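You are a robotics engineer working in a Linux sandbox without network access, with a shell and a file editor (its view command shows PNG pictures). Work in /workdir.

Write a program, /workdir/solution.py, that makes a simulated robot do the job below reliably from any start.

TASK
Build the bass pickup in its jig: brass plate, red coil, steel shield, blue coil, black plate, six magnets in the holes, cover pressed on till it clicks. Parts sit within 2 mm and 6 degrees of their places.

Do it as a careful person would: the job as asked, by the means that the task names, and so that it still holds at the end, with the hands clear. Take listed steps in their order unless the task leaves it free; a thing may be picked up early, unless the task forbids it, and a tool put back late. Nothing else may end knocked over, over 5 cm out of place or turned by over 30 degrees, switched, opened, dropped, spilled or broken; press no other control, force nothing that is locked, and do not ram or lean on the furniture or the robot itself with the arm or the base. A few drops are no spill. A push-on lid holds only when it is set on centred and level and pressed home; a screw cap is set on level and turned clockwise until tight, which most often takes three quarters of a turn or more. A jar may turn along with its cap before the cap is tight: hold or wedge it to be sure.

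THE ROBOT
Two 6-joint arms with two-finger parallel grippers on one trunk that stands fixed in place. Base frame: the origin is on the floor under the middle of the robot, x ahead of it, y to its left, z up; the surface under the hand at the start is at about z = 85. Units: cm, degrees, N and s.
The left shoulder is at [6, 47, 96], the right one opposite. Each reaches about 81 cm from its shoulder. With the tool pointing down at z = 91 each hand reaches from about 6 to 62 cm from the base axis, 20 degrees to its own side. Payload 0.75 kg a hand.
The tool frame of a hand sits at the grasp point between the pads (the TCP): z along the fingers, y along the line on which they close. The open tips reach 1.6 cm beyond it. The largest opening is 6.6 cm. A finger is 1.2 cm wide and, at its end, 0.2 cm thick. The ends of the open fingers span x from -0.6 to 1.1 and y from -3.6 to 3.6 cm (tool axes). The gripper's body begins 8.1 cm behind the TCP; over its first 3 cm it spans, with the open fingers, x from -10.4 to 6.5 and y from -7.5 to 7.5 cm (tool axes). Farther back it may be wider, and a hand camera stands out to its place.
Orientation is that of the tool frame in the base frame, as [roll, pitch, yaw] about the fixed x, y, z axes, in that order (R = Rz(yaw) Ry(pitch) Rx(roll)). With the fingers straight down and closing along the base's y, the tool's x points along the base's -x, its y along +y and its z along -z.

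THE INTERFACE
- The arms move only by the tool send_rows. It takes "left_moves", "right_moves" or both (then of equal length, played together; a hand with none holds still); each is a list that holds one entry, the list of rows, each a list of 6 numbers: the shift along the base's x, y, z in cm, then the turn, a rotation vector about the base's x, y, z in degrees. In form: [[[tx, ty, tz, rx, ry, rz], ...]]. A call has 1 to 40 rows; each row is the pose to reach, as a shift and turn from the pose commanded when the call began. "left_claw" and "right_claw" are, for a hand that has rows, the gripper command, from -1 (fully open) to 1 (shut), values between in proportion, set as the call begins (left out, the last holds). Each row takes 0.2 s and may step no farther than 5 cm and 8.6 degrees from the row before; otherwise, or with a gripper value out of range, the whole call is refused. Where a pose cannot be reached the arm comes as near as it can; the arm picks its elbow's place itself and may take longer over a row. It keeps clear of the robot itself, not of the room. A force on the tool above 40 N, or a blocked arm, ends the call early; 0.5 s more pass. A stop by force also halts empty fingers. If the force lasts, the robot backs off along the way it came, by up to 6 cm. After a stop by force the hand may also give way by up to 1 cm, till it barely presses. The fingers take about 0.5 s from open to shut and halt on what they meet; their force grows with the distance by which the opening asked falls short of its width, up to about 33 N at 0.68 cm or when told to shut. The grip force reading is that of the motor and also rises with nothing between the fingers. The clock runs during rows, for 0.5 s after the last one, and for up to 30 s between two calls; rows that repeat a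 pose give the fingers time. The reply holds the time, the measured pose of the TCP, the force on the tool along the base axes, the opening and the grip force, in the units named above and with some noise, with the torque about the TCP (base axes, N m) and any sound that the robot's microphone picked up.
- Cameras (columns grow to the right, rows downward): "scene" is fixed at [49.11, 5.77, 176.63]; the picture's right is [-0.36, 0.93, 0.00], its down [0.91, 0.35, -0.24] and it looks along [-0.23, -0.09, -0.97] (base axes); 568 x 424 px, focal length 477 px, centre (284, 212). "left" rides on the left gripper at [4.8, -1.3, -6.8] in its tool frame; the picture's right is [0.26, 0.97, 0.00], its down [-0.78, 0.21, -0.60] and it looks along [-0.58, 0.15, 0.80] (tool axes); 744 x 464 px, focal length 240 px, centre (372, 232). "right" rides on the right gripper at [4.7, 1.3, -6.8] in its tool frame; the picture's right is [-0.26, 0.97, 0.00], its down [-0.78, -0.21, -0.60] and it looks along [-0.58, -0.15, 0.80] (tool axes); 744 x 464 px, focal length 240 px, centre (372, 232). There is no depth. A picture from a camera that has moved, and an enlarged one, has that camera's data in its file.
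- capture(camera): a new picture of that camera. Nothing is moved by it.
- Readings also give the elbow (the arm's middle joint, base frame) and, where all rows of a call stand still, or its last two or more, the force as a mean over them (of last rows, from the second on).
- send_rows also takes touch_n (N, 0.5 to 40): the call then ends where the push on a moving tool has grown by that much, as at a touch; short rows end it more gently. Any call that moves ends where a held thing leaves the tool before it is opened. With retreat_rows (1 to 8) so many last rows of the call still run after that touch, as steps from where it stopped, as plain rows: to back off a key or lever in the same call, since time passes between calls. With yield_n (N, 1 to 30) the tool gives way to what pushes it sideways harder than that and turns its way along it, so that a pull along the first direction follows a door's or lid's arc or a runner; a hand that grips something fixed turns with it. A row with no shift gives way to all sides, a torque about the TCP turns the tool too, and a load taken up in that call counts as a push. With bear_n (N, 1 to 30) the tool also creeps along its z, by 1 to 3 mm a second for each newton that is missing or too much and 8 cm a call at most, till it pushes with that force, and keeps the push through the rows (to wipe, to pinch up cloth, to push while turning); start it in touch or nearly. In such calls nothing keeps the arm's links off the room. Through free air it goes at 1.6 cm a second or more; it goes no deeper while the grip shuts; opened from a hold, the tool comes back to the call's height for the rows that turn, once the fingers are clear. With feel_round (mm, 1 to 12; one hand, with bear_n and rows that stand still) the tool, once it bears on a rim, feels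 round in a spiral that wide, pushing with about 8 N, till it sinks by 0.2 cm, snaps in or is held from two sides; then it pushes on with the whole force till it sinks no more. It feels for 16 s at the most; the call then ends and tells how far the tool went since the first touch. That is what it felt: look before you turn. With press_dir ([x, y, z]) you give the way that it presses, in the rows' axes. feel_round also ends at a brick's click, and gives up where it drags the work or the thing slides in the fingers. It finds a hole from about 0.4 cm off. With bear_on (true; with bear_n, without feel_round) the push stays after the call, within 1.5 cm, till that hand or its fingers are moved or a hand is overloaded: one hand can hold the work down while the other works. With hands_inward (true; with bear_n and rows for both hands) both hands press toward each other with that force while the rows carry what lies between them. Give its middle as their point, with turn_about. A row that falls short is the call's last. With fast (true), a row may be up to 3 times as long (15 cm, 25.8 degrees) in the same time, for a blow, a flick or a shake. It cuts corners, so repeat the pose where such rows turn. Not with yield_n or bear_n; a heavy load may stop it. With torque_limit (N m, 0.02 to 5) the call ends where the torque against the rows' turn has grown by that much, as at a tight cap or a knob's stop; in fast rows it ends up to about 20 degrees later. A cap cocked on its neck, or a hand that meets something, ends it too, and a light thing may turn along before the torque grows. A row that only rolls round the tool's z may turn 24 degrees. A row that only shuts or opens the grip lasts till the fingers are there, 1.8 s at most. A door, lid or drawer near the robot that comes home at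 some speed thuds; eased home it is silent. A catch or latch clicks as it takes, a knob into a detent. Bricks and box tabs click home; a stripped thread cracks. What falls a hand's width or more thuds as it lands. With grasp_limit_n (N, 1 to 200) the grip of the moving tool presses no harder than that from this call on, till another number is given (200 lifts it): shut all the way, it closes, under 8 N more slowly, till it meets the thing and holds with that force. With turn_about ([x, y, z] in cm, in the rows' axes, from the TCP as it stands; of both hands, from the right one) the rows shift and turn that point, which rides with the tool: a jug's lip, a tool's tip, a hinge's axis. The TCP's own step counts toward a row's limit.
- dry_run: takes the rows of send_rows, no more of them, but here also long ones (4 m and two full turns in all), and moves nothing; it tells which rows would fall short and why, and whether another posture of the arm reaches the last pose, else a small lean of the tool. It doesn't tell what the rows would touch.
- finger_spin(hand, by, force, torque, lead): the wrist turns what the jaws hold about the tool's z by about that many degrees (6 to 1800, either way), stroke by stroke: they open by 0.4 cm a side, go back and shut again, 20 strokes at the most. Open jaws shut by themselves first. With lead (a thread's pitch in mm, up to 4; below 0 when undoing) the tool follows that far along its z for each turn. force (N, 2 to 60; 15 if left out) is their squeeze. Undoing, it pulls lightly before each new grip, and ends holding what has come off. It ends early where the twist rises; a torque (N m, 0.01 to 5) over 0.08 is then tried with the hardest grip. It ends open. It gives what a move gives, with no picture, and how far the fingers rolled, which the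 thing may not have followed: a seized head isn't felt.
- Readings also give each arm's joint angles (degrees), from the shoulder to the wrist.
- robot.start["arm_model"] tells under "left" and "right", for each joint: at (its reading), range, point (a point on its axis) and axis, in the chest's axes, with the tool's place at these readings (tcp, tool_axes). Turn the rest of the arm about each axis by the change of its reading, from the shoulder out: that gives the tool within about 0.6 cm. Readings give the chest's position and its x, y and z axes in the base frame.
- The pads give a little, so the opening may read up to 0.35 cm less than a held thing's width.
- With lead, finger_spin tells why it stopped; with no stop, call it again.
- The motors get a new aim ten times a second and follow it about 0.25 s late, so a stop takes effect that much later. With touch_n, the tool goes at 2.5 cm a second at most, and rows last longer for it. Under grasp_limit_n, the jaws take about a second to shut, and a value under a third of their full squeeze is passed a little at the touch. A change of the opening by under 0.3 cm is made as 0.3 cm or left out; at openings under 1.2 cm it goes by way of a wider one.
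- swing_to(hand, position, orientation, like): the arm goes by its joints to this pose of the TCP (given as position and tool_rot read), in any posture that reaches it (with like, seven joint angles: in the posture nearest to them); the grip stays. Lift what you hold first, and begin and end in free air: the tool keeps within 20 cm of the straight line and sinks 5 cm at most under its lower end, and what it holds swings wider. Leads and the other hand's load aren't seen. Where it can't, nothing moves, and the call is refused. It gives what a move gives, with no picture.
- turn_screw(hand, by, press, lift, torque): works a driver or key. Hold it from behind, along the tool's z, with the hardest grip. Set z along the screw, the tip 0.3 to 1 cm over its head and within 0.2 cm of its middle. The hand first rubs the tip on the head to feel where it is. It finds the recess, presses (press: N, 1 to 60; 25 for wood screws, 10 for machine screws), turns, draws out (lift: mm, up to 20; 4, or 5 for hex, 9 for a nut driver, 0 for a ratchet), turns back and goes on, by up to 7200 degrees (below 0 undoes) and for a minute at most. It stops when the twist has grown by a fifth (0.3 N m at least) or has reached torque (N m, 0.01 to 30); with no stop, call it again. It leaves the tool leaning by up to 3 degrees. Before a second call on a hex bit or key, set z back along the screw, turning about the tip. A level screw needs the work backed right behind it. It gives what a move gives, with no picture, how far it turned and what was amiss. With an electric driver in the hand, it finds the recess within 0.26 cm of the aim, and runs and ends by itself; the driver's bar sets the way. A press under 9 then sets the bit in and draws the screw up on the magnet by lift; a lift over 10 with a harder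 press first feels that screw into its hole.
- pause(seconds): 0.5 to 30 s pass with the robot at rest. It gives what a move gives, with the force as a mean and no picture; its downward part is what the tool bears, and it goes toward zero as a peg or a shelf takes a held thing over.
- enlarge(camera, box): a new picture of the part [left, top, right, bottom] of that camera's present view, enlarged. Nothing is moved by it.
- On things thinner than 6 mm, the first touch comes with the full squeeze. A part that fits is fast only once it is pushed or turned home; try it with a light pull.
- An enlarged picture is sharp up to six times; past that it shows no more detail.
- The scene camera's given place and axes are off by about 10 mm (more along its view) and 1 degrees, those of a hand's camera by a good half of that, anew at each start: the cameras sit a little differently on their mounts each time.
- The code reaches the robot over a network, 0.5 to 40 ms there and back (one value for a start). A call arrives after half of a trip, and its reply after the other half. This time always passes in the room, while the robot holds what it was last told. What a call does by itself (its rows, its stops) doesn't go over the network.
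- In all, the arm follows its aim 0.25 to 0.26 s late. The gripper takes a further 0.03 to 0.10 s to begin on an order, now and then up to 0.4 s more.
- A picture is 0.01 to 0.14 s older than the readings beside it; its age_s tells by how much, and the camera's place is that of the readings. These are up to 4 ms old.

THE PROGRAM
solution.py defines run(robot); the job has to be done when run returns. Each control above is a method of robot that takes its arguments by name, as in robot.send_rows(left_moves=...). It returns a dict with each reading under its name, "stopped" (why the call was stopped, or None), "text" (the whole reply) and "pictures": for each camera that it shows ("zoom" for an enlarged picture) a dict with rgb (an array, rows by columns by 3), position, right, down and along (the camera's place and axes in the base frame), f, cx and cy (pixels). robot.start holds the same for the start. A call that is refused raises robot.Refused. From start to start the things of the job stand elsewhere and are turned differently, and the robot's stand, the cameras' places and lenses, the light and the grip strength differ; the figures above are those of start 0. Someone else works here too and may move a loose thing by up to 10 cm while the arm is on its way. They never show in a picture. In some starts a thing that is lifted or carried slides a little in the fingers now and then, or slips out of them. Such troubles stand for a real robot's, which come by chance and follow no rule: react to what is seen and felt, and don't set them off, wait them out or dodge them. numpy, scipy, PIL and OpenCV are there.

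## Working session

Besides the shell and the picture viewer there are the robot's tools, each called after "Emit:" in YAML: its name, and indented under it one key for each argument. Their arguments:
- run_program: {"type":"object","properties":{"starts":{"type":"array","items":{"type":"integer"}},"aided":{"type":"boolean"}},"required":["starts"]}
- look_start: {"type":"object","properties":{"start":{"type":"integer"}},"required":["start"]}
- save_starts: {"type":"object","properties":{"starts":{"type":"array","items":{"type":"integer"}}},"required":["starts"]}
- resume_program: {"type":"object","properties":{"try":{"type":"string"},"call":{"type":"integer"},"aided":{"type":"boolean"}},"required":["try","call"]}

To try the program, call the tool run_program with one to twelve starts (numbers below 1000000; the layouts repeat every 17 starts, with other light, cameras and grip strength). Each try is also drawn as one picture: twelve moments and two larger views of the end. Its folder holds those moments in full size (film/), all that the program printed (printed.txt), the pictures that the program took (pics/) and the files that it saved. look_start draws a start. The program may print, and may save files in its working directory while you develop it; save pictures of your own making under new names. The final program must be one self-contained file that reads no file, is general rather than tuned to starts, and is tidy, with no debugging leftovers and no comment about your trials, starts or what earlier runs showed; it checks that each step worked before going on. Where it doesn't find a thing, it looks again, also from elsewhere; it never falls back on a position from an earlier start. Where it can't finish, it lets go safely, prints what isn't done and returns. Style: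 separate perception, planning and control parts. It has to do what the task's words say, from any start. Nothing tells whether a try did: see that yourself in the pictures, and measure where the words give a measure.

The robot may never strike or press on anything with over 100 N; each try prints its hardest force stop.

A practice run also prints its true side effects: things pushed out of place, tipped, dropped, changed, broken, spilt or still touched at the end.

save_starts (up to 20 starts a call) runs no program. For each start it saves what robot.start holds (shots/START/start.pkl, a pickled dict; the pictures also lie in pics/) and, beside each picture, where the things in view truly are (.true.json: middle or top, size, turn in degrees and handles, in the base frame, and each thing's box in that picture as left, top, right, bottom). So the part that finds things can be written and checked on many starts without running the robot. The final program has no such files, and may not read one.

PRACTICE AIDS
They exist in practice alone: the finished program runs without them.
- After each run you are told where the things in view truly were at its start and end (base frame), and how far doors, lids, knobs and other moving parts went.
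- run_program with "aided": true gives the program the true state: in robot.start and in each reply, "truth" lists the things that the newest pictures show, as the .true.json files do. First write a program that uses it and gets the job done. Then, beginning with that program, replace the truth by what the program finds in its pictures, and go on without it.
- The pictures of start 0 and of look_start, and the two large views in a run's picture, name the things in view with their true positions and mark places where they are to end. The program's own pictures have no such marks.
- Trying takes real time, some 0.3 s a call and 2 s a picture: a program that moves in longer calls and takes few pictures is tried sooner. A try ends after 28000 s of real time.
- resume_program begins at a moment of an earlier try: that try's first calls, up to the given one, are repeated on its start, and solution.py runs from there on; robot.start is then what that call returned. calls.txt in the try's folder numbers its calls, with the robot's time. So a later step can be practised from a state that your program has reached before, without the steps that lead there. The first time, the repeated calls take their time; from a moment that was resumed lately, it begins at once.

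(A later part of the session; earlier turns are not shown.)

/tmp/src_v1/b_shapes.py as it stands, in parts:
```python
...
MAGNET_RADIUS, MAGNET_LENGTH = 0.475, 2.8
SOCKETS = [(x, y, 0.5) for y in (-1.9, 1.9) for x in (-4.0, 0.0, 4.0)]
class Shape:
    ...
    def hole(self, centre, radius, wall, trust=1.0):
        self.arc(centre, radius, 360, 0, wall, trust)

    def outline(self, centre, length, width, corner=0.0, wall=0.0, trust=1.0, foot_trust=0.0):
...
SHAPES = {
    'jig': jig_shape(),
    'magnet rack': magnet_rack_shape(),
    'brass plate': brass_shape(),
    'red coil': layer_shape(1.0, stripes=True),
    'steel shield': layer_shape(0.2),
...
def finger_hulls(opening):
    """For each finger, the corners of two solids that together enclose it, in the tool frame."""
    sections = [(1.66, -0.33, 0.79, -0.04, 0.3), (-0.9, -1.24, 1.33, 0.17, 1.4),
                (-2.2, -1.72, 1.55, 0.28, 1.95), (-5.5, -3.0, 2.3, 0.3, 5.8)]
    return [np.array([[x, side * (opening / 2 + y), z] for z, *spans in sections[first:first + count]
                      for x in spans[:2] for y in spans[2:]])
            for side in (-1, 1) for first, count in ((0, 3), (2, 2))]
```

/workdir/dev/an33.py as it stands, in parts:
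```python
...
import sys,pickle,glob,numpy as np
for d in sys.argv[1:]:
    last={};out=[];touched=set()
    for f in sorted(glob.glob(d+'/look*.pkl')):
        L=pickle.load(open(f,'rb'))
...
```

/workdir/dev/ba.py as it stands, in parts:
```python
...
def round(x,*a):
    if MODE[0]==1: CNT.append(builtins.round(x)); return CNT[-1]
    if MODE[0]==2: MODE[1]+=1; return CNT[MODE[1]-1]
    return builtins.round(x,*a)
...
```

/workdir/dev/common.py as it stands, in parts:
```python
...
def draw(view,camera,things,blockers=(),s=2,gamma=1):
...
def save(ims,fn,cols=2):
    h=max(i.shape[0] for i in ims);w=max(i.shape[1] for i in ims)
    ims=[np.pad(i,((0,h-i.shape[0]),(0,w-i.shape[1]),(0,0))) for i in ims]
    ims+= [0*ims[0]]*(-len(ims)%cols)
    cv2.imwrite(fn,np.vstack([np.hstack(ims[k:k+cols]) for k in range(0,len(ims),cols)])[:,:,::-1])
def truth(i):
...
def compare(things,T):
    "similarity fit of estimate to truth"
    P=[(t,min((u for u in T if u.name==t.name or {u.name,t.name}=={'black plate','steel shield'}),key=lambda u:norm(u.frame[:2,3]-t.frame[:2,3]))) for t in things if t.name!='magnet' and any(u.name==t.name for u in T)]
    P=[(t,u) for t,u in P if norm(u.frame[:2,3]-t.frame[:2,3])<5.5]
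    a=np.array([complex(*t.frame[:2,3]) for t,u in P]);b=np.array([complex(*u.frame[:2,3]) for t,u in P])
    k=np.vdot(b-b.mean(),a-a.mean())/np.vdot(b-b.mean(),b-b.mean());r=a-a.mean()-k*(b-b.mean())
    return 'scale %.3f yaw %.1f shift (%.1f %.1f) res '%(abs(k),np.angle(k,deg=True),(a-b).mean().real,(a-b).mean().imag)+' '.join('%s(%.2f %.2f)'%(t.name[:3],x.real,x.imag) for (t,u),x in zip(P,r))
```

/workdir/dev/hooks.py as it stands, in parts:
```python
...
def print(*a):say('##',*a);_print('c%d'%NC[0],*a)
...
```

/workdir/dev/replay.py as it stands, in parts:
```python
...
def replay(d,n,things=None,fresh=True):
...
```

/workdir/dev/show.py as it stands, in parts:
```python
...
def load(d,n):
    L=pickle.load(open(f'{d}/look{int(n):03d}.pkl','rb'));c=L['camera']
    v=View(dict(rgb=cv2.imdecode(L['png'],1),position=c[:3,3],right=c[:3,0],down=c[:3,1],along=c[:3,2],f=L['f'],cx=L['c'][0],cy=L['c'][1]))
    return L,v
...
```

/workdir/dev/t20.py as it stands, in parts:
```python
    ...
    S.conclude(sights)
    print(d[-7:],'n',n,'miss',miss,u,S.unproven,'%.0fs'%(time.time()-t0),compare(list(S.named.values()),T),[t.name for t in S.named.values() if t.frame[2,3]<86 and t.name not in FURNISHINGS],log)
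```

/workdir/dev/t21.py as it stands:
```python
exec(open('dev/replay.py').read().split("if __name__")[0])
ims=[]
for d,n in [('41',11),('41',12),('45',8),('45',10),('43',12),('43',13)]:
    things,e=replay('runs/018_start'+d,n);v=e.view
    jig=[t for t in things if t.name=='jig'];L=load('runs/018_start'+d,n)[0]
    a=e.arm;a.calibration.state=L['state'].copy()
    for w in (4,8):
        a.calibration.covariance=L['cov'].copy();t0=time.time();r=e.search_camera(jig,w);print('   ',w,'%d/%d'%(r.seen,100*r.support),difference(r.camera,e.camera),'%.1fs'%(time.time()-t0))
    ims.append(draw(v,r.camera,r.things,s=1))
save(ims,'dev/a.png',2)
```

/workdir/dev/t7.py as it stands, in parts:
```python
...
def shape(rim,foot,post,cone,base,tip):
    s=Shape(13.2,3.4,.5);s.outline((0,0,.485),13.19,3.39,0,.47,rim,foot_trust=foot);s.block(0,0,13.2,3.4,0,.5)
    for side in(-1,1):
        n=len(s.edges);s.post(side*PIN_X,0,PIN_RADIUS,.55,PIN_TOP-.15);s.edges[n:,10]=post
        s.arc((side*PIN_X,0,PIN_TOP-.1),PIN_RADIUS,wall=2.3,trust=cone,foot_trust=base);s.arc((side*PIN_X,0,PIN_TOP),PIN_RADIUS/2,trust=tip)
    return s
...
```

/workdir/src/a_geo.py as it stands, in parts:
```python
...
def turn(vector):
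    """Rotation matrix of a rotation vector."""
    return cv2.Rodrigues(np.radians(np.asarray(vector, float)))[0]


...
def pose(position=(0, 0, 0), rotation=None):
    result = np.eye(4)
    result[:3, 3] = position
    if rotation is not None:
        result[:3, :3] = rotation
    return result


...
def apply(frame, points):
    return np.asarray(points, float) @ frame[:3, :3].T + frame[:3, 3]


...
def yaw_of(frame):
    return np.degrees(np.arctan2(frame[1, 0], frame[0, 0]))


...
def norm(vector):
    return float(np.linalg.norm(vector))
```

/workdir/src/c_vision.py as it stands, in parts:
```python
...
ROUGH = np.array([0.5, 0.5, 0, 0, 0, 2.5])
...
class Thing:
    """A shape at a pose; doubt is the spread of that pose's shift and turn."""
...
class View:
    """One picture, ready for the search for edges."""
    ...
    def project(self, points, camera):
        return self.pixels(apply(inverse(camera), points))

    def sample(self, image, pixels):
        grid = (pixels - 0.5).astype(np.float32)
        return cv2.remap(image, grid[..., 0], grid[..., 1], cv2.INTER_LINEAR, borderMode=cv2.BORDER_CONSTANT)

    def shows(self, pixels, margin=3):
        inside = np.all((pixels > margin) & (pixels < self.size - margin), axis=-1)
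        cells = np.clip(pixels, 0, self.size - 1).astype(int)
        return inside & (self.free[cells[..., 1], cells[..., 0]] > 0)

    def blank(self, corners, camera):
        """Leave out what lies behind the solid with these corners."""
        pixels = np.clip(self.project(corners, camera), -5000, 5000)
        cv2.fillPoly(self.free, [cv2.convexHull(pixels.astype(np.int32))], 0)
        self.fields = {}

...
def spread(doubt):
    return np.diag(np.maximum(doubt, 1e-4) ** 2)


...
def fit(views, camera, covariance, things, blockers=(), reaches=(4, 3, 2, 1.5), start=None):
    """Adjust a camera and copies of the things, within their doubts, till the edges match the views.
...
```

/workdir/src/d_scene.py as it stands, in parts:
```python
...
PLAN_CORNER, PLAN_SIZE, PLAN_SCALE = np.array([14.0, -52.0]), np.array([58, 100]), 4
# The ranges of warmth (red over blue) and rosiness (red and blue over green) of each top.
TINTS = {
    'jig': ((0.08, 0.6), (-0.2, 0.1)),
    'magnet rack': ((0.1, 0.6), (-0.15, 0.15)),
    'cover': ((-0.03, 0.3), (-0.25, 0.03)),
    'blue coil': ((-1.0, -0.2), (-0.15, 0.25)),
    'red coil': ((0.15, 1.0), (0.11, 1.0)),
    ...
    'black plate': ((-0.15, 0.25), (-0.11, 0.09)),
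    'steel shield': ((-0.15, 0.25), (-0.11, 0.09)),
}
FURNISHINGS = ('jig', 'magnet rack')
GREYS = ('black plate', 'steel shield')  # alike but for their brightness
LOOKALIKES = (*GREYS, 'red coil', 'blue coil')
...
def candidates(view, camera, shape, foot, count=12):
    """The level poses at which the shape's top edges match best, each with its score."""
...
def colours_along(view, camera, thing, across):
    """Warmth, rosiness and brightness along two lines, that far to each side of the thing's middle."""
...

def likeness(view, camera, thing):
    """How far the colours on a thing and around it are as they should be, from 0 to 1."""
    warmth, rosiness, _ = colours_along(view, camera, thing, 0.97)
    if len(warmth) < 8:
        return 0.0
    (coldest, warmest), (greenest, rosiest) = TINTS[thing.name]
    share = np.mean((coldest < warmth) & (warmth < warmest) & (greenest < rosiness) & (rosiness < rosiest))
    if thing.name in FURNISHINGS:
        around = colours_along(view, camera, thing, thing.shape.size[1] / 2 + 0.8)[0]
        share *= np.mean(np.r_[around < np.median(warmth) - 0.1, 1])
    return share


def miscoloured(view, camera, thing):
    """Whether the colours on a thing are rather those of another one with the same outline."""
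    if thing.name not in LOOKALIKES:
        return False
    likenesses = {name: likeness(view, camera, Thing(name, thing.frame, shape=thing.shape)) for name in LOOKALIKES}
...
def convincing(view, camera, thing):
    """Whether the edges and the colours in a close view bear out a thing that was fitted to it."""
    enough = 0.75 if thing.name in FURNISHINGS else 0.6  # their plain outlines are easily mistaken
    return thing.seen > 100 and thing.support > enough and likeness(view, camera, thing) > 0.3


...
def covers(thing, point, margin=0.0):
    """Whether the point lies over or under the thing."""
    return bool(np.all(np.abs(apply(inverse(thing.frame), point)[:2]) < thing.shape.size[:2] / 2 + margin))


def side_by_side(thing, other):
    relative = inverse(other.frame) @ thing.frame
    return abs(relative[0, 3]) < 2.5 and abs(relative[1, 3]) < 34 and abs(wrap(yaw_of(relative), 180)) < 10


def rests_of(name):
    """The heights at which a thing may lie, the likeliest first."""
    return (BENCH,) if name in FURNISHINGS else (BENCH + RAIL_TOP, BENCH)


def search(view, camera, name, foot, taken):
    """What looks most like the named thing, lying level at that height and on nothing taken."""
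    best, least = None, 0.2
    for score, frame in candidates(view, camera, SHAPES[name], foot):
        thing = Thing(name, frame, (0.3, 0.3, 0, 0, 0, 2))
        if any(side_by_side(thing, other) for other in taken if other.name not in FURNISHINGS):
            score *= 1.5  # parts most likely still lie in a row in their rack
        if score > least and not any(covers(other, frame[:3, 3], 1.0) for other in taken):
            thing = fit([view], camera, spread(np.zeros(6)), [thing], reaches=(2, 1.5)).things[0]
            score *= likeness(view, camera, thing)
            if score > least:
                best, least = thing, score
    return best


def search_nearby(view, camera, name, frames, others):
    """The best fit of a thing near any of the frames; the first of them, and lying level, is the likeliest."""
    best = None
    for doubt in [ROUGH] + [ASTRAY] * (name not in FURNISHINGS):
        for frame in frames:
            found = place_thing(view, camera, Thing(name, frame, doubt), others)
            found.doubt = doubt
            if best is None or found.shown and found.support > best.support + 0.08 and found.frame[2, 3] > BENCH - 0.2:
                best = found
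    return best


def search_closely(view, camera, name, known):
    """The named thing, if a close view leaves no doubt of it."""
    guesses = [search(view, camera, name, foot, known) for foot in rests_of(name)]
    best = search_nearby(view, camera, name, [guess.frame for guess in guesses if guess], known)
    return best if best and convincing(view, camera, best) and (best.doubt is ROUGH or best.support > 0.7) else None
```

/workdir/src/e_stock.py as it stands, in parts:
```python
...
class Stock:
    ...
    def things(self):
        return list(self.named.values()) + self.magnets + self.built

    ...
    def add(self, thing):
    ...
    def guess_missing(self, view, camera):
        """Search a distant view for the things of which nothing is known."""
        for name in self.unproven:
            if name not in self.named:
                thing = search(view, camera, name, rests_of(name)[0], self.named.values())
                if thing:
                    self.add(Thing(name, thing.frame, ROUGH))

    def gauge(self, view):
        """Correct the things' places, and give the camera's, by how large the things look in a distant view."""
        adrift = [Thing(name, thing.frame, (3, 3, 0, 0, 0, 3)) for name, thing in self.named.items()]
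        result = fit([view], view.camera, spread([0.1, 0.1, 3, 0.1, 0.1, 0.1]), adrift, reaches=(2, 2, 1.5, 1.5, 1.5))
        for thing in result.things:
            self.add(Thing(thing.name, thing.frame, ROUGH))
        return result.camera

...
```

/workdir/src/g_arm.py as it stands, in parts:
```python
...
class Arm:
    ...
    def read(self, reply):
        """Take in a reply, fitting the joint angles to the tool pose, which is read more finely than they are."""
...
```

View /workdir/dev/a.png

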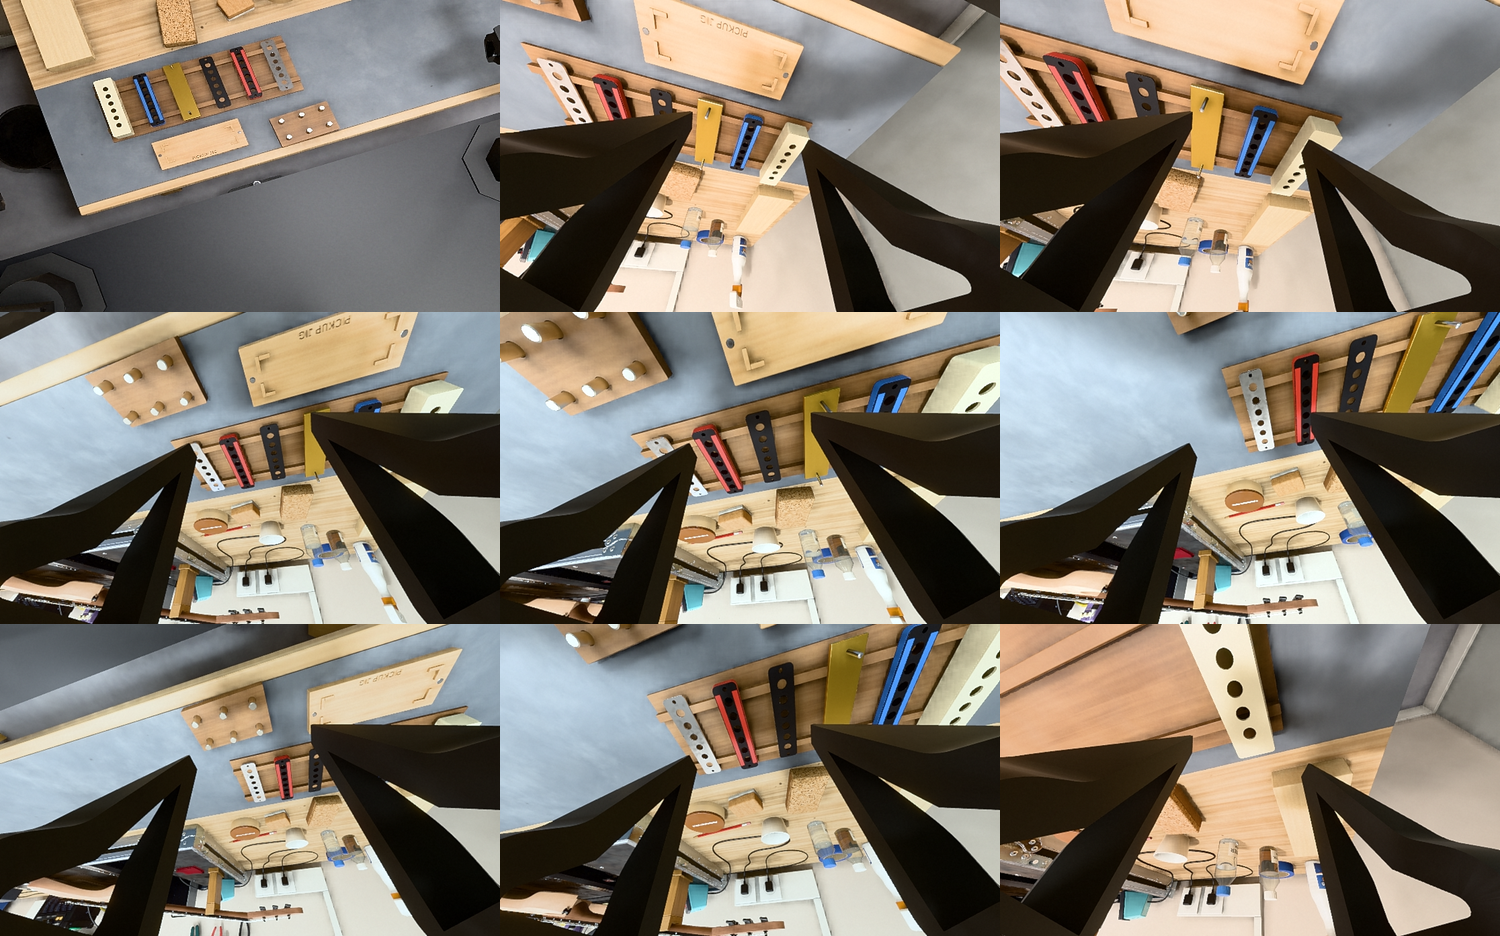

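```bash
cd /workdir && cat dev/replay.py; cat > dev/t40.py <<'E'
exec(open('dev/replay.py').read().split("if __name__")[0])
from PIL import Image
np.set_printoptions(precision=2,suppress=True,linewidth=200)
for f in sys.argv[1:]:
    J=json.load(open(f[:-3]+'json'));J['rgb']=np.array(Image.open(f).convert('RGB'))
    scene=View(J);S=Stock()
    S.guess_missing(scene,scene.camera)
    print([(t.name,t.frame[:3,3],round(yaw_of(t.frame))) for t in S.named.values()])
    for name in ['magnet rack','cover']:
        for score,frame in candidates(scene,scene.camera,SHAPES[name],rests_of(name)[0],6):
            t=Thing(name,frame,(0.3,0.3,0,0,0,2));t=fit([scene],scene.camera,spread(np.zeros(6)),[t],reaches=(2,1.5)).things[0]
            w,r,l=colours_along(scene,scene.camera,t,.97)
            print(name,'%.2f'%score,t.frame[:3,3],round(yaw_of(t.frame)),'like %.2f'%likeness(scene,scene.camera,t),'sup %.2f'%t.support,np.median(w).round(2),np.median(r).round(2),np.median(l))
E
python dev/t40.py runs/023_start80/pics/014_scene.png
```

```text
# replay.py rundir first last [carry]: rerun Eye.look on saved looks
import sys;_a=sys.argv;sys.argv=_a[:1]
exec(open('dev/show.py').read());exec(src('f','g'));sys.argv=_a
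np.set_printoptions(precision=2,suppress=True,linewidth=220)
class Rb:pass
rb=Rb();rb.start=pickle.load(open('shots/0/start.pkl','rb'))
arms={s:Arm(rb,s) for s in('left','right')};eyes={s:Eye(rb,arms[s]) for s in arms}
def replay(d,n,things=None,fresh=True):
    L,v=load(d,n);a=arms[L['side']];e=eyes[L['side']]
    if fresh:a.calibration.state=L['state'].copy();a.calibration.covariance=L['cov'].copy()
    else:a.calibration.travelled(L['q']-a.joints)
    a.joints=L['q'];a.opening=L['opening'];e.mount=L['mount']
    e.held=L['held'] and Thing(*L['held'])
    if things is None:
        things=[Thing(*t) for t in L['things']]
        for t,l in zip(things,L.get('loose',[True]*99)):t.loose=l and (t.name!='jig' or n<5)
    def cap():e.view=v;return v
    e.capture=cap;was=[t.frame for t in things];t0=time.time()
    ok=e.look(things,[things[i] for i in L['focus']])
    print(n,ok,'%.1fs'%(time.time()-t0),' '.join('%s:%d/%d'%(t.name[:3],t.seen,100*t.support)+(str(difference(t.frame,w)[[0,1,5]]) if norm(difference(t.frame,w)[:3])>.3 else '') for t,w in zip(things,was) if t.seen>60))
    return things,e
if __name__=='__main__' and len(sys.argv)>3:
    things=None;done=set()
    for n in range(int(sys.argv[2]),int(sys.argv[3])+1):
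        s=load(sys.argv[1],n)[0]['side'];c='carry' in sys.argv
        things,e=replay(sys.argv[1],n,things if c else None,not c or s not in done);done.add(s)
[('jig', array([29.46,  9.33, 85.  ]), 90), ('magnet rack', array([40.63, 20.17, 85.  ]), 0), ('cover', array([40.75, -9.58, 86.3 ]), -1), ('blue coil', array([41.8 , 14.87, 86.3 ]), 0), ('red coil', array([41.65, -3.98, 86.3 ]), 0), ('brass plate', array([41.83,  8.56, 86.3 ]), -1), ('black plate', array([41.74,  2.1 , 86.3 ]), -1), ('steel shield', array([49.67, 13.82, 86.3 ]), 91)]
magnet rack 0.82 [ 27.31 -10.31  85.  ] 91 like 0.52 sup 0.94 0.32 0.04 187.5
magnet rack 0.64 [40.47  6.83 85.  ] 0 like 0.39 sup 0.72 0.5 -0.09 167.0
magnet rack 0.63 [42.21  0.   85.  ] 0 like 0.24 sup 0.82 0.28 0.04 82.5
magnet rack 0.58 [42.35 16.63 85.  ] 178 like 0.02 sup 0.68 -0.02 0.05 128.0
magnet rack 0.58 [40.63 20.17 85.  ] 0 like 1.00 sup 0.73 0.29 -0.04 151.5
magnet rack 0.57 [29.06 21.   85.  ] 0 like 0.00 sup 0.38 -0.07 0.01 152.0
cover 0.83 [41.84 21.34 86.3 ] 0 like 1.00 sup 0.92 0.16 -0.07 242.0
cover 0.48 [40.92  2.22 86.3 ] 0 like 0.03 sup 0.36 0.04 0.05 44.0
cover 0.48 [38.49 21.36 86.3 ] 0 like 0.81 sup 0.62 0.15 -0.08 241.5
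cover 0.48 [45.32 21.32 86.3 ] 0 like 0.88 sup 0.61 0.15 -0.07 241.0
cover 0.46 [40.94 17.59 86.3 ] 0 like 0.00 sup 0.41 0.41 0.01 123.5
cover 0.44 [40.65 11.78 86.3 ] -1 like 0.00 sup 0.53 0.39 0.02 128.5
```

```bash
cd /workdir && cat dev/show.py | head -20; ls runs | tr '\n' ' '; cat > dev/an40.py <<'E'
exec(open('dev/replay.py').read().split("if __name__")[0])
from PIL import Image
def spot(view,camera,frame,r0=.2,r1=.95):
    ring=np.c_[np.cos(np.arange(12)*np.pi/6),np.sin(np.arange(12)*np.pi/6),np.zeros(12)]
    out=[]
    for r in (r0,r1):
        p=view.project(apply(frame,r*ring),camera);ok=view.shows(p)
        if ok.sum()<6:return None
        out.append(np.median(view.sample(view.rgb,p[None])[0,ok].astype(float),axis=0))
    return out
R=[]
for d in sorted(glob.glob('runs/02[01]_*')+glob.glob('runs/019_*')):
    for f in sorted(glob.glob(d+'/look*.pkl')):
        L=pickle.load(open(f,'rb'))
        names=[t[0] for t in L['post']]
        if 'magnet rack' not in names:continue
        i=names.index('magnet rack')
        if L['sup'][i][0]<150 or L['sup'][i][1]<.7 or L['held']:continue
        _,v=load(d,L['n']);cam=L['tool']@L['mount']
        for c in finger_hulls(L['opening']):v.blank(c,L['mount'])
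        rack=L['post'][i][1];mags=[t[1] for t in L['post'] if t[0]=='magnet']
        for s in SOCKETS:
            F=rack@pose(s);near=[m for m in mags if norm(m[:2,3]-F[:2,3])<1]
            a=spot(v,cam,F@pose([0,0,2.8]));b=spot(v,cam,F@pose([0,0,.9]))
            if a is None or b is None:continue
            R.append((d,L['n'],len(near),norm(cam[:3,3]-F[:3,3]),(a[0][2]+10)/(a[1][2]+10),(b[0].max()+10)/(b[1].max()+10),(a[0][0]-a[0][2])/(a[0].max()+40),(a[1][0]-a[1][2])/(a[1].max()+40),a[0].max(),L['focus'] and names[L['focus'][0]]=='magnet' and norm(L['post'][L['focus'][0]][1][:2,3]-F[:2,3])<1))
pickle.dump(R,open('dev/an40.pkl','wb'))
q=[0,1,5,25,50,75,95,99,100]
for lab,sel in(('occ',lambda r:r[2]),('focus',lambda r:r[9]),('empty',lambda r:not r[2])):
    A=np.array([r[3:9] for r in R if sel(r)]);print(lab,len(A))
    for k,n in enumerate(['dist','top blue ratio','hole ratio','top warmth','ring warmth','top light']):print('  ',n,np.percentile(A[:,k],q))
    print('   dwarm',np.percentile(A[:,4]-A[:,3],q))
E
python dev/an40.py
```

```text
# usage: show.py rundir n n n ... [crop=x0,y0,x1,y1] [s=scale] [raw]
exec(open('dev/common.py').read());exec(src('a','b','c','d','e'))
def load(d,n):
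    L=pickle.load(open(f'{d}/look{int(n):03d}.pkl','rb'));c=L['camera']
    v=View(dict(rgb=cv2.imdecode(L['png'],1),position=c[:3,3],right=c[:3,0],down=c[:3,1],along=c[:3,2],f=L['f'],cx=L['c'][0],cy=L['c'][1]))
    return L,v
if __name__=='__main__' and len(sys.argv)>2:
    d=sys.argv[1];ims=[];opt=dict(a.split('=') for a in sys.argv[2:] if '=' in a);s=int(opt.get('s',1))
    x0,y0,x1,y1=map(int,opt.get('crop','0,0,744,464').split(','))
    for n in [a for a in sys.argv[2:] if a.isdigit()]:
        L,v=load(d,n);cam=L['tool']@L['mount']
        for h in finger_hulls(L['opening']):v.blank(h,L['mount'])
        W=[Thing(a,f) for a,f in L['post']]
        if 'raw' in sys.argv: im=cv2.resize(v.rgb,None,fx=s,fy=s,interpolation=cv2.INTER_CUBIC)
        else:
            if L['held']:
                h=Thing(L['held'][0],L['tool']@L['postheld']);ih=draw(v,cam,[h],s=s)
                for c in block_corners(h):v.blank(c,cam)
            im=draw(v,cam,W,s=s)
            if L['held']:m=np.any(ih!=draw(v,cam,[],s=s),axis=2);im[m]=ih[m]
002_start0 003_start0 004_start0 005_start0 006_start1 007_start2 008_start0 009_start3 010_start3 010_start8 011_start17 011_start18 011_start19 011_start20 011_start21 011_start22 011_start23 011_start24 011_start25 011_start26 011_start27 011_start28 012_start0 013_start0 014_start0 015_start0 016_start18 016_start27 016_start5 016_start8 017_start14 017_start18 017_start27 017_start8 018_start27 018_start36 018_start37 018_start38 018_start40 018_start41 018_start43 018_start45 019_start46 019_start47 019_start48 019_start49 019_start50 019_start51 019_start52 019_start53 020_start46 020_start54 020_start55 020_start56 020_start57 020_start58 020_start59 020_start60 021_start61 021_start62 021_start63 021_start64 021_start65 021_start66 021_start67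 021_start68 022_start55 022_start56 022_start61 022_start66 023_start69 023_start70 023_start71 023_start72 023_start73 023_start74 023_start75 023_start76 023_start77 023_start78 023_start79 023_start80 occ 1441
   dist [ 9.67 10.49 11.41 15.94 19.83 25.55 31.46 37.65 40.4 ]
   top blue ratio [0.89 0.94 1.   1.37 1.6  1.87 2.47 2.84 3.39]
   hole ratio [0.57 0.64 0.69 0.77 0.83 0.9  0.99 1.13 1.52]
   top warmth [-0.04 -0.03 -0.01  0.03  0.09  0.13  0.2   0.22  0.24]
   ring warmth [-0.16 -0.12 -0.07  0.16  0.3   0.37  0.46  0.5   0.54]
   top light [ 72.   91.2 122.  195.5 232.5 252.  255.  255.  255. ]
   dwarm [-0.24 -0.18 -0.13  0.07  0.22  0.29  0.33  0.36  0.39]
focus 250
   dist [10.59 10.86 11.37 12.17 14.03 16.74 17.81 18.28 18.66]
   top blue ratio [1.   1.23 1.46 1.68 1.88 2.18 2.74 3.1  3.39]
   hole ratio [0.67 0.72 0.78 0.88 0.91 0.93 0.97 0.99 1.02]
   top warmth [-0.02  0.02  0.05  0.1   0.15  0.19  0.22  0.23  0.23]
   ring warmth [-0.04  0.    0.12  0.34  0.41  0.45  0.5   0.53  0.54]
   top light [103.5  107.75 117.22 141.62 166.75 201.75 252.55 255.   255.  ]
   dwarm [-0.14 -0.11 -0.03  0.2   0.27  0.3   0.34  0.36  0.37]
empty 675
   dist [ 9.95 10.64 11.88 16.47 19.07 23.31 30.97 33.5  36.03]
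   top blue ratio [0.18 0.57 0.78 0.92 0.99 1.01 1.41 1.8  3.71]
   hole ratio [0.12 0.16 0.22 0.31 0.39 0.44 0.58 0.82 1.66]
   top warmth [-0.56 -0.14 -0.1   0.07  0.32  0.41  0.47  0.5   0.54]
   ring warmth [-0.16 -0.13 -0.07  0.07  0.29  0.37  0.45  0.49  0.52]
   top light [ 34.    84.57 111.   159.75 194.   224.5  251.15 255.   255.  ]
   dwarm [-0.46 -0.37 -0.27 -0.06 -0.    0.01  0.21  0.31  0.8 ]
```

```bash
cd /workdir && cat > dev/an41.py <<'E'
exec(open('dev/an40.py').read().split("R=[]")[0])
R=[];ims=[]
for d in sorted(glob.glob('runs/02[01]_*')+glob.glob('runs/01[89]_*')):
    for f in sorted(glob.glob(d+'/look*.pkl')):
        L=pickle.load(open(f,'rb'))
        if not L['focus'] or L['post'][L['focus'][0]][0]!='magnet':continue
        i=L['focus'][0];F=L['post'][i][1]
        _,v=load(d,L['n']);cam=L['tool']@L['mount']
        for c in finger_hulls(L['opening']):v.blank(c,L['mount'])
        a=spot(v,cam,F@pose([0,0,2.8]))
        if a is None:R.append((d,L['n'],F[2,3]>86.2,np.nan,L['sup'][i][1]));continue
        r=(a[0][2]+10)/(a[1][2]+10);R.append((d,L['n'],F[2,3]>86.2,r,L['sup'][i][1]))
        if r<1.35:
            p=v.project(apply(F,[0,0,2.8]),cam).astype(int);im=np.pad(draw(v,cam,[Thing('magnet',F)],s=2),((100,100),(100,100),(0,0)))[2*p[1]+20:2*p[1]+180,2*p[0]+20:2*p[0]+180].copy()
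            cv2.putText(im,'%s %d %.2f %.2f'%(d[-2:],L['n'],r,L['sup'][i][1]),(2,12),0,.4,(255,255,0));ims.append(im)
q=[0,1,5,25,50,75,95,99,100]
for k in (0,1):
    A=np.array([r[3] for r in R if r[2]==k]);print(k,len(A),np.isnan(A).sum(),np.nanpercentile(A,q))
save(ims[:32],'dev/a.png',8);print(len(ims))
E
python dev/an41.py
```

```text
0 324 0 [0.99 1.2  1.41 1.68 1.88 2.17 2.81 3.11 3.43]
1 196 0 [0.11 0.12 0.24 4.33 6.29 7.19 8.22 8.72 9.52]
35
```

View /workdir/dev/a.png

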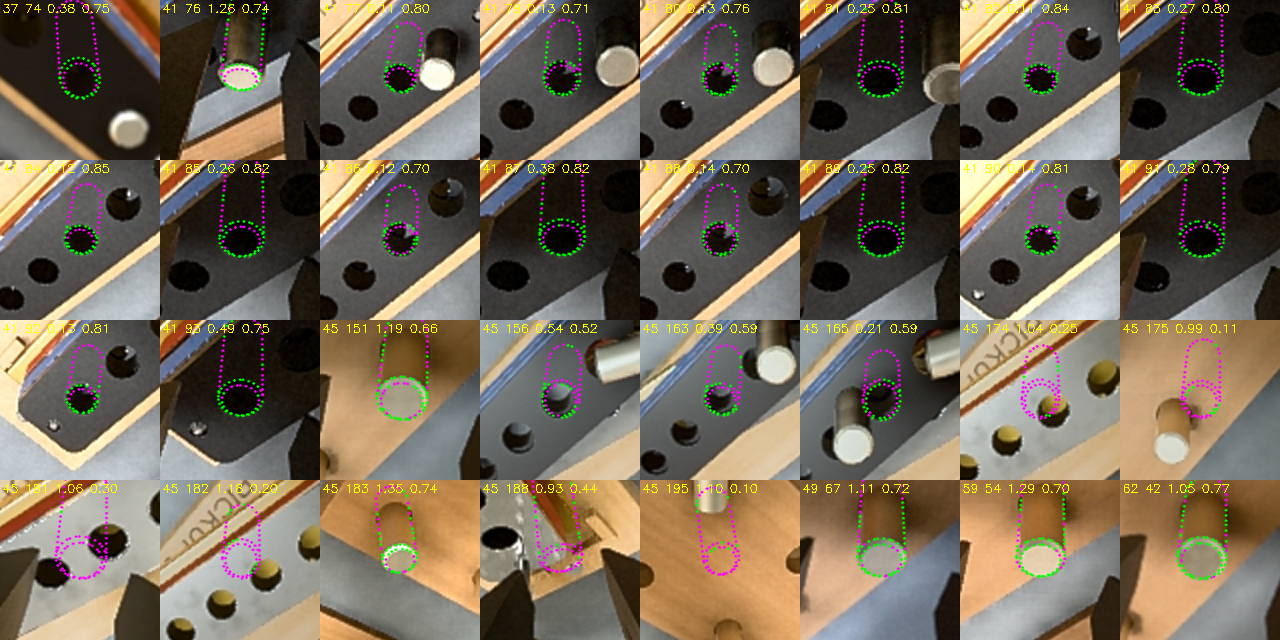

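```bash
cd /workdir && cp -r src src_bak23 && python - <<'E'
import re
p='src/d_scene.py';s=open(p).read()
s=s.replace('''def likeness(view, camera, thing):
    """How far the colours on a thing and around it are as they should be, from 0 to 1."""
    warmth, rosiness, _ = colours_along(view, camera, thing, 0.97)
    if len(warmth) < 8:
        return 0.0
    (coldest, warmest), (greenest, rosiest) = TINTS[thing.name]
    share = np.mean((coldest < warmth) & (warmth < warmest) & (greenest < rosiness) & (rosiness < rosiest))
    if thing.name in FURNISHINGS:
        around = colours_along(view, camera, thing, thing.shape.size[1] / 2 + 0.8)[0]
        share *= np.mean(np.r_[around < np.median(warmth) - 0.1, 1])
    return share


def miscoloured(view, camera, thing):
    """Whether the colours on a thing are rather those of another one with the same outline."""
    if thing.name not in LOOKALIKES:
''','''def paleness(view, camera, frame, height):
    """How much bluer light comes from a magnet-sized spot over the frame than from around it."""
    circle = np.array([turn([0, 0, angle])[0] for angle in range(0, 360, 30)])
    blues = []
    for radius in (0.2, 0.95):
        pixels = view.project(apply(frame, radius * circle + [0, 0, height]), camera)
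        blues.append(view.sample(view.rgb, pixels[None])[0, view.shows(pixels), 2] + 10.0)
    return np.median(blues[0]) / np.median(blues[1]) if min(map(len, blues)) >= 6 else 1.0


def socket_shows(view, camera, socket):
    """Whether there is a magnet's pale top or a dark hole."""
    return paleness(view, camera, socket, MAGNET_LENGTH) > 1.2 or paleness(view, camera, socket, 0.9) < 0.65


def likeness(view, camera, thing):
    """How far the colours on a thing and around it are as they should be, from 0 to 1."""
    warmth, rosiness, _ = colours_along(view, camera, thing, 0.97)
    if len(warmth) < 8:
        return 0.0
    (coldest, warmest), (greenest, rosiest) = TINTS[thing.name]
    share = np.mean((coldest < warmth) & (warmth < warmest) & (greenest < rosiness) & (rosiness < rosiest))
    if thing.name == 'jig':
        around = colours_along(view, camera, thing, thing.shape.size[1] / 2 + 0.8)[0]
        share *= 0.3 + 0.7 * np.mean(np.r_[around < np.median(warmth) - 0.1, 1])
    if thing.name == 'magnet rack':
        share *= np.mean([socket_shows(view, camera, thing.frame @ pose(socket)) for socket in SOCKETS])
    return share


def miscoloured(view, camera, thing):
    """Whether the colours on a thing are rather those of something else with the same outline."""
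    if thing.name == 'magnet':
        return paleness(view, camera, thing.frame, MAGNET_LENGTH) < 0.85
    if thing.name not in LOOKALIKES:
''')
old=s[s.index('def search(view'):s.index('def search_nearby')]
new='''def matches(view, camera, name, foot):
    """What looks like the named thing lying level at that height, each with its score."""
    found = []
    for score, frame in candidates(view, camera, SHAPES[name], foot):
        rough = Thing(name, frame, (0.3, 0.3, 0, 0, 0, 2))
        thing = fit([view], camera, spread(np.zeros(6)), [rough], reaches=(2, 1.5)).things[0]
        found.append((score * likeness(view, camera, thing), thing))
    return found


def best_match(found, taken):
    """The best of the matches that lies on nothing taken; parts most likely still lie in a row in their rack."""
    best, least = None, 0.2
    for score, thing in found:
        parts = [other for other in taken if not {thing.name, other.name} & set(FURNISHINGS)]
        score *= 1.5 if any(side_by_side(thing, other) for other in parts) else 1.0
        clashes = (other.name == thing.name or covers(other, thing.frame[:3, 3], 1.0) or covers(thing, other.frame[:3, 3])
                   for other in taken)
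        if score > least and not any(clashes):
            best, least = thing, score
    return best


'''
s=s.replace(old,new)
s=s.replace("guesses = [search(view, camera, name, foot, known) for foot in rests_of(name)]","guesses = [best_match(matches(view, camera, name, foot), known) for foot in rests_of(name)]")
open(p,'w').write(s)
p='src/e_stock.py';s=open(p).read()
old=s[s.index('        for name in self.unproven:\n            if name not in self.named:'):s.index('    def gauge')]
new='''        found = [match for name in self.unproven if name not in self.named
                 for match in matches(view, camera, name, rests_of(name)[0])]
        while thing := best_match(found, self.named.values()):
            self.add(Thing(thing.name, thing.frame, ROUGH))

'''
s=s.replace(old,new).replace('"""Search a distant view for the things of which nothing is known."""','"""Search a distant view for the things of which nothing is known, taking the plainest finds first."""')
open(p,'w').write(s)
E
python --version
cat > dev/t41.py <<'E'
# scene search on all parked scene pictures
exec(open('dev/replay.py').read().split("if __name__")[0])
from PIL import Image
for d in sorted(glob.glob(sys.argv[1])):
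    fs=sorted(glob.glob(d+'/pics/*scene.png'))
    if len(fs)<2:continue
    f=fs[1];J=json.load(open(f[:-3]+'json'));J['rgb']=np.array(Image.open(f).convert('RGB'))
    scene=View(J);S=Stock();T={t.name:t for t in truth(int(d.split('start')[1])%17)};t0=time.time()
    S.guess_missing(scene,scene.camera);out=[]
    off=np.median([t.frame[:2,3]-T[n].frame[:2,3] for n,t in S.named.items() if n in T],axis=0)
    for n in TINTS:
        if n not in S.named:out.append(n+' MISSING');continue
        if n not in T:continue
        e=min(norm(S.named[n].frame[:2,3]-off-T[m].frame[:2,3]) for m in (GREYS if n in GREYS else [n]) if m in T)
        if e>1.5:out.append('%s off %.1f'%(n,e))
    if 'magnet rack' in S.named:
        lk=likeness(scene,scene.camera,S.named['magnet rack'])
        if lk<.8:out.append('racklike %.2f'%lk)
    if out:print(d[5:],'%.1fs'%(time.time()-t0),out,flush=True)
E
python dev/t41.py 'runs/02[0-3]_*' & python dev/t41.py 'runs/01[16789]_*'; wait
```

```text
Python 3.13.15
020_start54 6.2s ['cover off 13.4', 'brass plate off 13.6']
011_start18 7.7s ['magnet rack off 1.6']
011_start20 5.0s ['cover MISSING', 'brass plate off 13.5']
020_start56 6.4s ['cover off 32.5', 'brass plate off 13.6']
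011_start21 5.0s ['cover off 39.8', 'brass plate off 14.5']
020_start57 4.9s ['cover MISSING', 'brass plate off 13.6']
011_start22 5.0s ['cover MISSING', 'brass plate off 13.6']
020_start58 4.8s ['cover off 68.6', 'brass plate off 13.9']
011_start23 4.8s ['cover off 22.7', 'brass plate off 13.4']
020_start59 4.7s ['cover MISSING', 'brass plate off 14.0']
011_start24 4.8s ['cover off 55.7', 'brass plate off 14.1']
020_start60 4.7s ['cover off 30.9', 'brass plate off 12.2']
011_start27 4.9s ['cover off 22.8', 'brass plate off 13.6', 'steel shield off 40.2']
021_start64 5.1s ['cover off 28.2', 'brass plate off 12.9']
016_start18 4.9s ['magnet rack off 1.6']
016_start27 6.0s ['cover off 22.8', 'brass plate off 13.6', 'steel shield off 40.5']
016_start8 6.0s ['cover MISSING', 'brass plate off 12.9']
021_start68 5.4s ['cover MISSING', 'brass plate off 14.0']
017_start14 4.9s ['cover MISSING', 'brass plate off 12.7']
017_start18 4.9s ['magnet rack off 1.6']
022_start56 6.0s ['cover off 32.5', 'brass plate off 13.6']
017_start27 6.4s ['cover off 22.8', 'brass plate off 13.6', 'steel shield off 40.5']
017_start8 6.4s ['cover MISSING', 'brass plate off 12.9']
022_start66 5.7s ['steel shield off 28.0']
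018_start27 4.7s ['cover off 22.8', 'brass plate off 13.6', 'steel shield off 40.3']
018_start36 4.8s ['cover off 12.7', 'brass plate off 13.5']
023_start70 5.3s ['cover off 32.3', 'brass plate off 13.4']
018_start38 5.9s ['cover off 26.0', 'brass plate off 13.0']
023_start72 6.2s ['cover MISSING', 'brass plate off 13.9']
018_start40 4.9s ['brass plate MISSING']
018_start41 5.0s ['cover off 29.2', 'brass plate off 14.2']
023_start74 4.9s ['cover off 13.2', 'brass plate off 13.4']
018_start43 5.1s ['cover off 12.9', 'brass plate off 12.6']
023_start75 7.3s ['cover MISSING', 'brass plate off 13.4']
023_start77 4.7s ['cover MISSING', 'brass plate off 12.9']
023_start78 5.1s ['brass plate off 3.4']
019_start50 5.3s ['cover off 12.9', 'brass plate off 13.3']
023_start80 5.6s ['cover MISSING', 'brass plate off 12.9']
019_start53 5.0s ['cover off 50.4', 'brass plate off 13.6']
```

```bash
cd /workdir && cp src_bak23/e_stock.py src/ && python - <<'E'
p='src/d_scene.py';s=open(p).read();o=open('src_bak23/d_scene.py').read()
s=s.replace(s[s.index('def matches(view'):s.index('def search_nearby')],o[o.index('def search(view'):o.index('def search_nearby')])
s=s.replace("guesses = [best_match(matches(view, camera, name, foot), known) for foot in rests_of(name)]","guesses = [search(view, camera, name, foot, known) for foot in rests_of(name)]")
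s=s.replace("""    'magnet rack': ((0.1, 0.6), (-0.15, 0.15)),
""","").replace("""    'steel shield': ((-0.15, 0.25), (-0.11, 0.09)),
""","""    'steel shield': ((-0.15, 0.25), (-0.11, 0.09)),
    'magnet rack': ((0.1, 0.6), (-0.15, 0.15)),
""").replace("# The ranges of warmth (red over blue) and rosiness (red and blue over green) of each top.","# The ranges of warmth (red over blue) and rosiness (red and blue over green) of each top, in the order of search.")
s=s.replace("""        if any(side_by_side(thing, other) for other in taken if other.name not in FURNISHINGS):
""","""        if any(side_by_side(thing, other) for other in taken if not {name, other.name} & set(FURNISHINGS)):
""")
open(p,'w').write(s)
E
python dev/t41.py 'runs/02[0-3]_*' & python dev/t41.py 'runs/01[16789]_*'; wait
```

```text
011_start18 4.6s ['magnet rack off 1.6']
011_start27 5.7s ['steel shield off 40.1']
016_start18 5.6s ['magnet rack off 1.6']
016_start27 4.8s ['steel shield off 40.4']
017_start18 5.1s ['magnet rack off 1.6']
017_start27 5.0s ['steel shield off 40.4']
022_start66 4.7s ['steel shield off 28.0']
018_start27 7.0s ['steel shield off 40.2']
023_start70 5.8s ['brass plate off 9.2']
018_start40 4.6s ['brass plate MISSING']
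023_start78 4.4s ['brass plate off 3.4']
```

```bash
cd /workdir && python - <<'E'
p='src/d_scene.py';s=open(p).read()
s=s.replace('''    enough = 0.75 if thing.name in FURNISHINGS else 0.6  # their plain outlines are easily mistaken
    return thing.seen > 100 and thing.support > enough and likeness(view, camera, thing) > 0.3
''','''    support, alike = (0.75, 0.45) if thing.name in FURNISHINGS else (0.6, 0.3)  # plain outlines are easily mistaken
    return thing.seen > 100 and thing.support > support and likeness(view, camera, thing) > alike
''')
open(p,'w').write(s)
s=open('dev/t20.py').read()
s=s.replace("    print(d[-7:],'n',n","""    r=compare(list(S.named.values()),T);bad=max(abs(float(x)) for x in re.findall(r'-?\\d+\\.\\d\\d(?=[ )])',r.split('res')[1]))>.35 or r.count('(')<len([t for t in T if t.name!='magnet'])
    if bad or n>4 or S.unproven or miss:print(d[-11:],'n',n,'of',N,miss,u,S.unproven,r if bad else '',flush=True)
    continue
    print(d[-7:],'n',n""")
open('dev/t21.py','w').write(s)
E
python dev/t21.py runs/021_* runs/020_start5[4-79] runs/020_start60 runs/022_* 2>&1 | tail -30 & python dev/t21.py runs/019_* runs/018_* 2>&1 | tail -30; wait
```

```text
Traceback (most recent call last):
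  File "/workdir/dev/t21.py", line 6, in <module>
    f=sorted(glob.glob(d+'/pics/*scene.png'))[1];J=json.load(open(f[:-3]+'json'));J['rgb']=np.array(Image.open(f).convert('RGB'))
      ~~~~~~~~~~~~~~~~~~~~~~~~~~~~~~~~~~~~~~~^^^
IndexError: list index out of range
```

```bash
cd /workdir && sed -i "s|^for d in sys.argv\[1:\]:|for d in [d for d in sys.argv[1:] if len(glob.glob(d+'/pics/*scene.png'))>1]:|" dev/t21.py && (python dev/t21.py runs/021_* runs/020_* runs/022_* 2>&1 | tail -30 > /tmp/a.txt & python dev/t21.py runs/019_* runs/018_* 2>&1 | tail -30 >/tmp/b.txt; wait; cat /tmp/a.txt /tmp/b.txt; ls runs/018_* -d | wc -l)
```

```text
018_start40 n 4 of 4 ['brass plate'] ['brass plate'] [] 
8
```

```bash
cd /workdir && cat > dev/t42.py <<'E'
# false finds of the close search
exec(open('dev/replay.py').read().split("if __name__")[0])
import re,collections
cnt=collections.Counter()
for d in sys.argv[1:]:
    m=re.search(r'views (\d+)',open(d+'/trace.txt').read())
    if not m:continue
    N=int(m.group(1));W=[Thing(a,f) for a,f in load(d,N)[0]['post'] if a!='magnet']
    if len(W)<8:continue
    for n in range(1,N+1):
        L,v=load(d,n);cam=L['tool']@L['mount']
        for h in finger_hulls(L['opening']):v.blank(h,L['mount'])
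        W=[Thing(a,f) for a,f in L['post'] if a!='magnet']
        for t in W:
            for mode in ('all','jig'):
                if mode=='jig' and t.name not in FURNISHINGS:continue
                r=search_closely(v,cam,t.name,[u for u in W if u is not t and (mode=='all' or u.name=='jig')])
                k='none' if r is None else 'ok' if norm(r.frame[:3,3]-t.frame[:3,3])<.9 else 'WRONG'
                cnt[t.name,mode,k]+=1
                if k=='WRONG':print(d[-7:],n,t.name,mode,r.frame[:3,3],t.frame[:3,3],'%d/%.2f like %.2f'%(r.seen,r.support,likeness(v,cam,r)),flush=True)
for k in sorted(cnt):print(k,cnt[k],end='; ')
E
timeout 560 python dev/t42.py runs/021_* > /tmp/a.txt 2>&1 & timeout 560 python dev/t42.py runs/020_* >/tmp/b.txt 2>&1; wait; cat /tmp/a.txt; echo; cat /tmp/b.txt
```

```text
start66 2 red coil all [45.24 -1.86 85.6 ] [44.69 -1.34 86.3 ] 482/0.83 like 1.00
start66 6 magnet rack all [ 29.7  -10.54  85.  ] [59.85  2.86 85.  ] 352/0.93 like 0.91
start66 6 magnet rack jig [ 29.7  -10.54  85.  ] [59.85  2.86 85.  ] 352/0.93 like 0.91
('black plate', 'all', 'none') 9; ('black plate', 'all', 'ok') 25; ('blue coil', 'all', 'none') 7; ('blue coil', 'all', 'ok') 27; ('brass plate', 'all', 'none') 17; ('brass plate', 'all', 'ok') 17; ('cover', 'all', 'none') 16; ('cover', 'all', 'ok') 18; ('jig', 'all', 'none') 8; ('jig', 'all', 'ok') 26; ('jig', 'jig', 'none') 8; ('jig', 'jig', 'ok') 26; ('magnet rack', 'all', 'WRONG') 1; ('magnet rack', 'all', 'none') 19; ('magnet rack', 'all', 'ok') 14; ('magnet rack', 'jig', 'WRONG') 1; ('magnet rack', 'jig', 'none') 19; ('magnet rack', 'jig', 'ok') 14; ('red coil', 'all', 'WRONG') 1; ('red coil', 'all', 'none') 11; ('red coil', 'all', 'ok') 22; ('steel shield', 'all', 'none') 9; ('steel shield', 'all', 'ok') 25; 
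start46 6 magnet rack all [ 27.57 -10.14  85.  ] [40.32 16.95 85.  ] 357/0.97 like 0.94
start46 6 magnet rack jig [ 27.57 -10.14  85.  ] [40.32 16.95 85.  ] 357/0.97 like 0.94
start54 1 black plate all [47.15 -0.53 85.  ] [45.64 -0.16 86.3 ] 212/0.82 like 1.00
start57 1 black plate all [46.42 -5.75 85.01] [44.97 -5.42 86.3 ] 215/0.88 like 1.00
start59 2 red coil all [48.14 -7.38 85.61] [47.62 -6.77 86.3 ] 555/0.79 like 1.00
('black plate', 'all', 'WRONG') 2; ('black plate', 'all', 'none') 10; ('black plate', 'all', 'ok') 22; ('blue coil', 'all', 'none') 17; ('blue coil', 'all', 'ok') 17; ('brass plate', 'all', 'none') 18; ('brass plate', 'all', 'ok') 16; ('cover', 'all', 'none') 26; ('cover', 'all', 'ok') 8; ('jig', 'all', 'none') 8; ('jig', 'all', 'ok') 26; ('jig', 'jig', 'none') 8; ('jig', 'jig', 'ok') 26; ('magnet rack', 'all', 'WRONG') 1; ('magnet rack', 'all', 'none') 16; ('magnet rack', 'all', 'ok') 17; ('magnet rack', 'jig', 'WRONG') 1; ('magnet rack', 'jig', 'none') 16; ('magnet rack', 'jig', 'ok') 17; ('red coil', 'all', 'WRONG') 1; ('red coil', 'all', 'none') 11; ('red coil', 'all', 'ok') 22; ('steel shield', 'all', 'none') 7; ('steel shield', 'all', 'ok') 23; 
```

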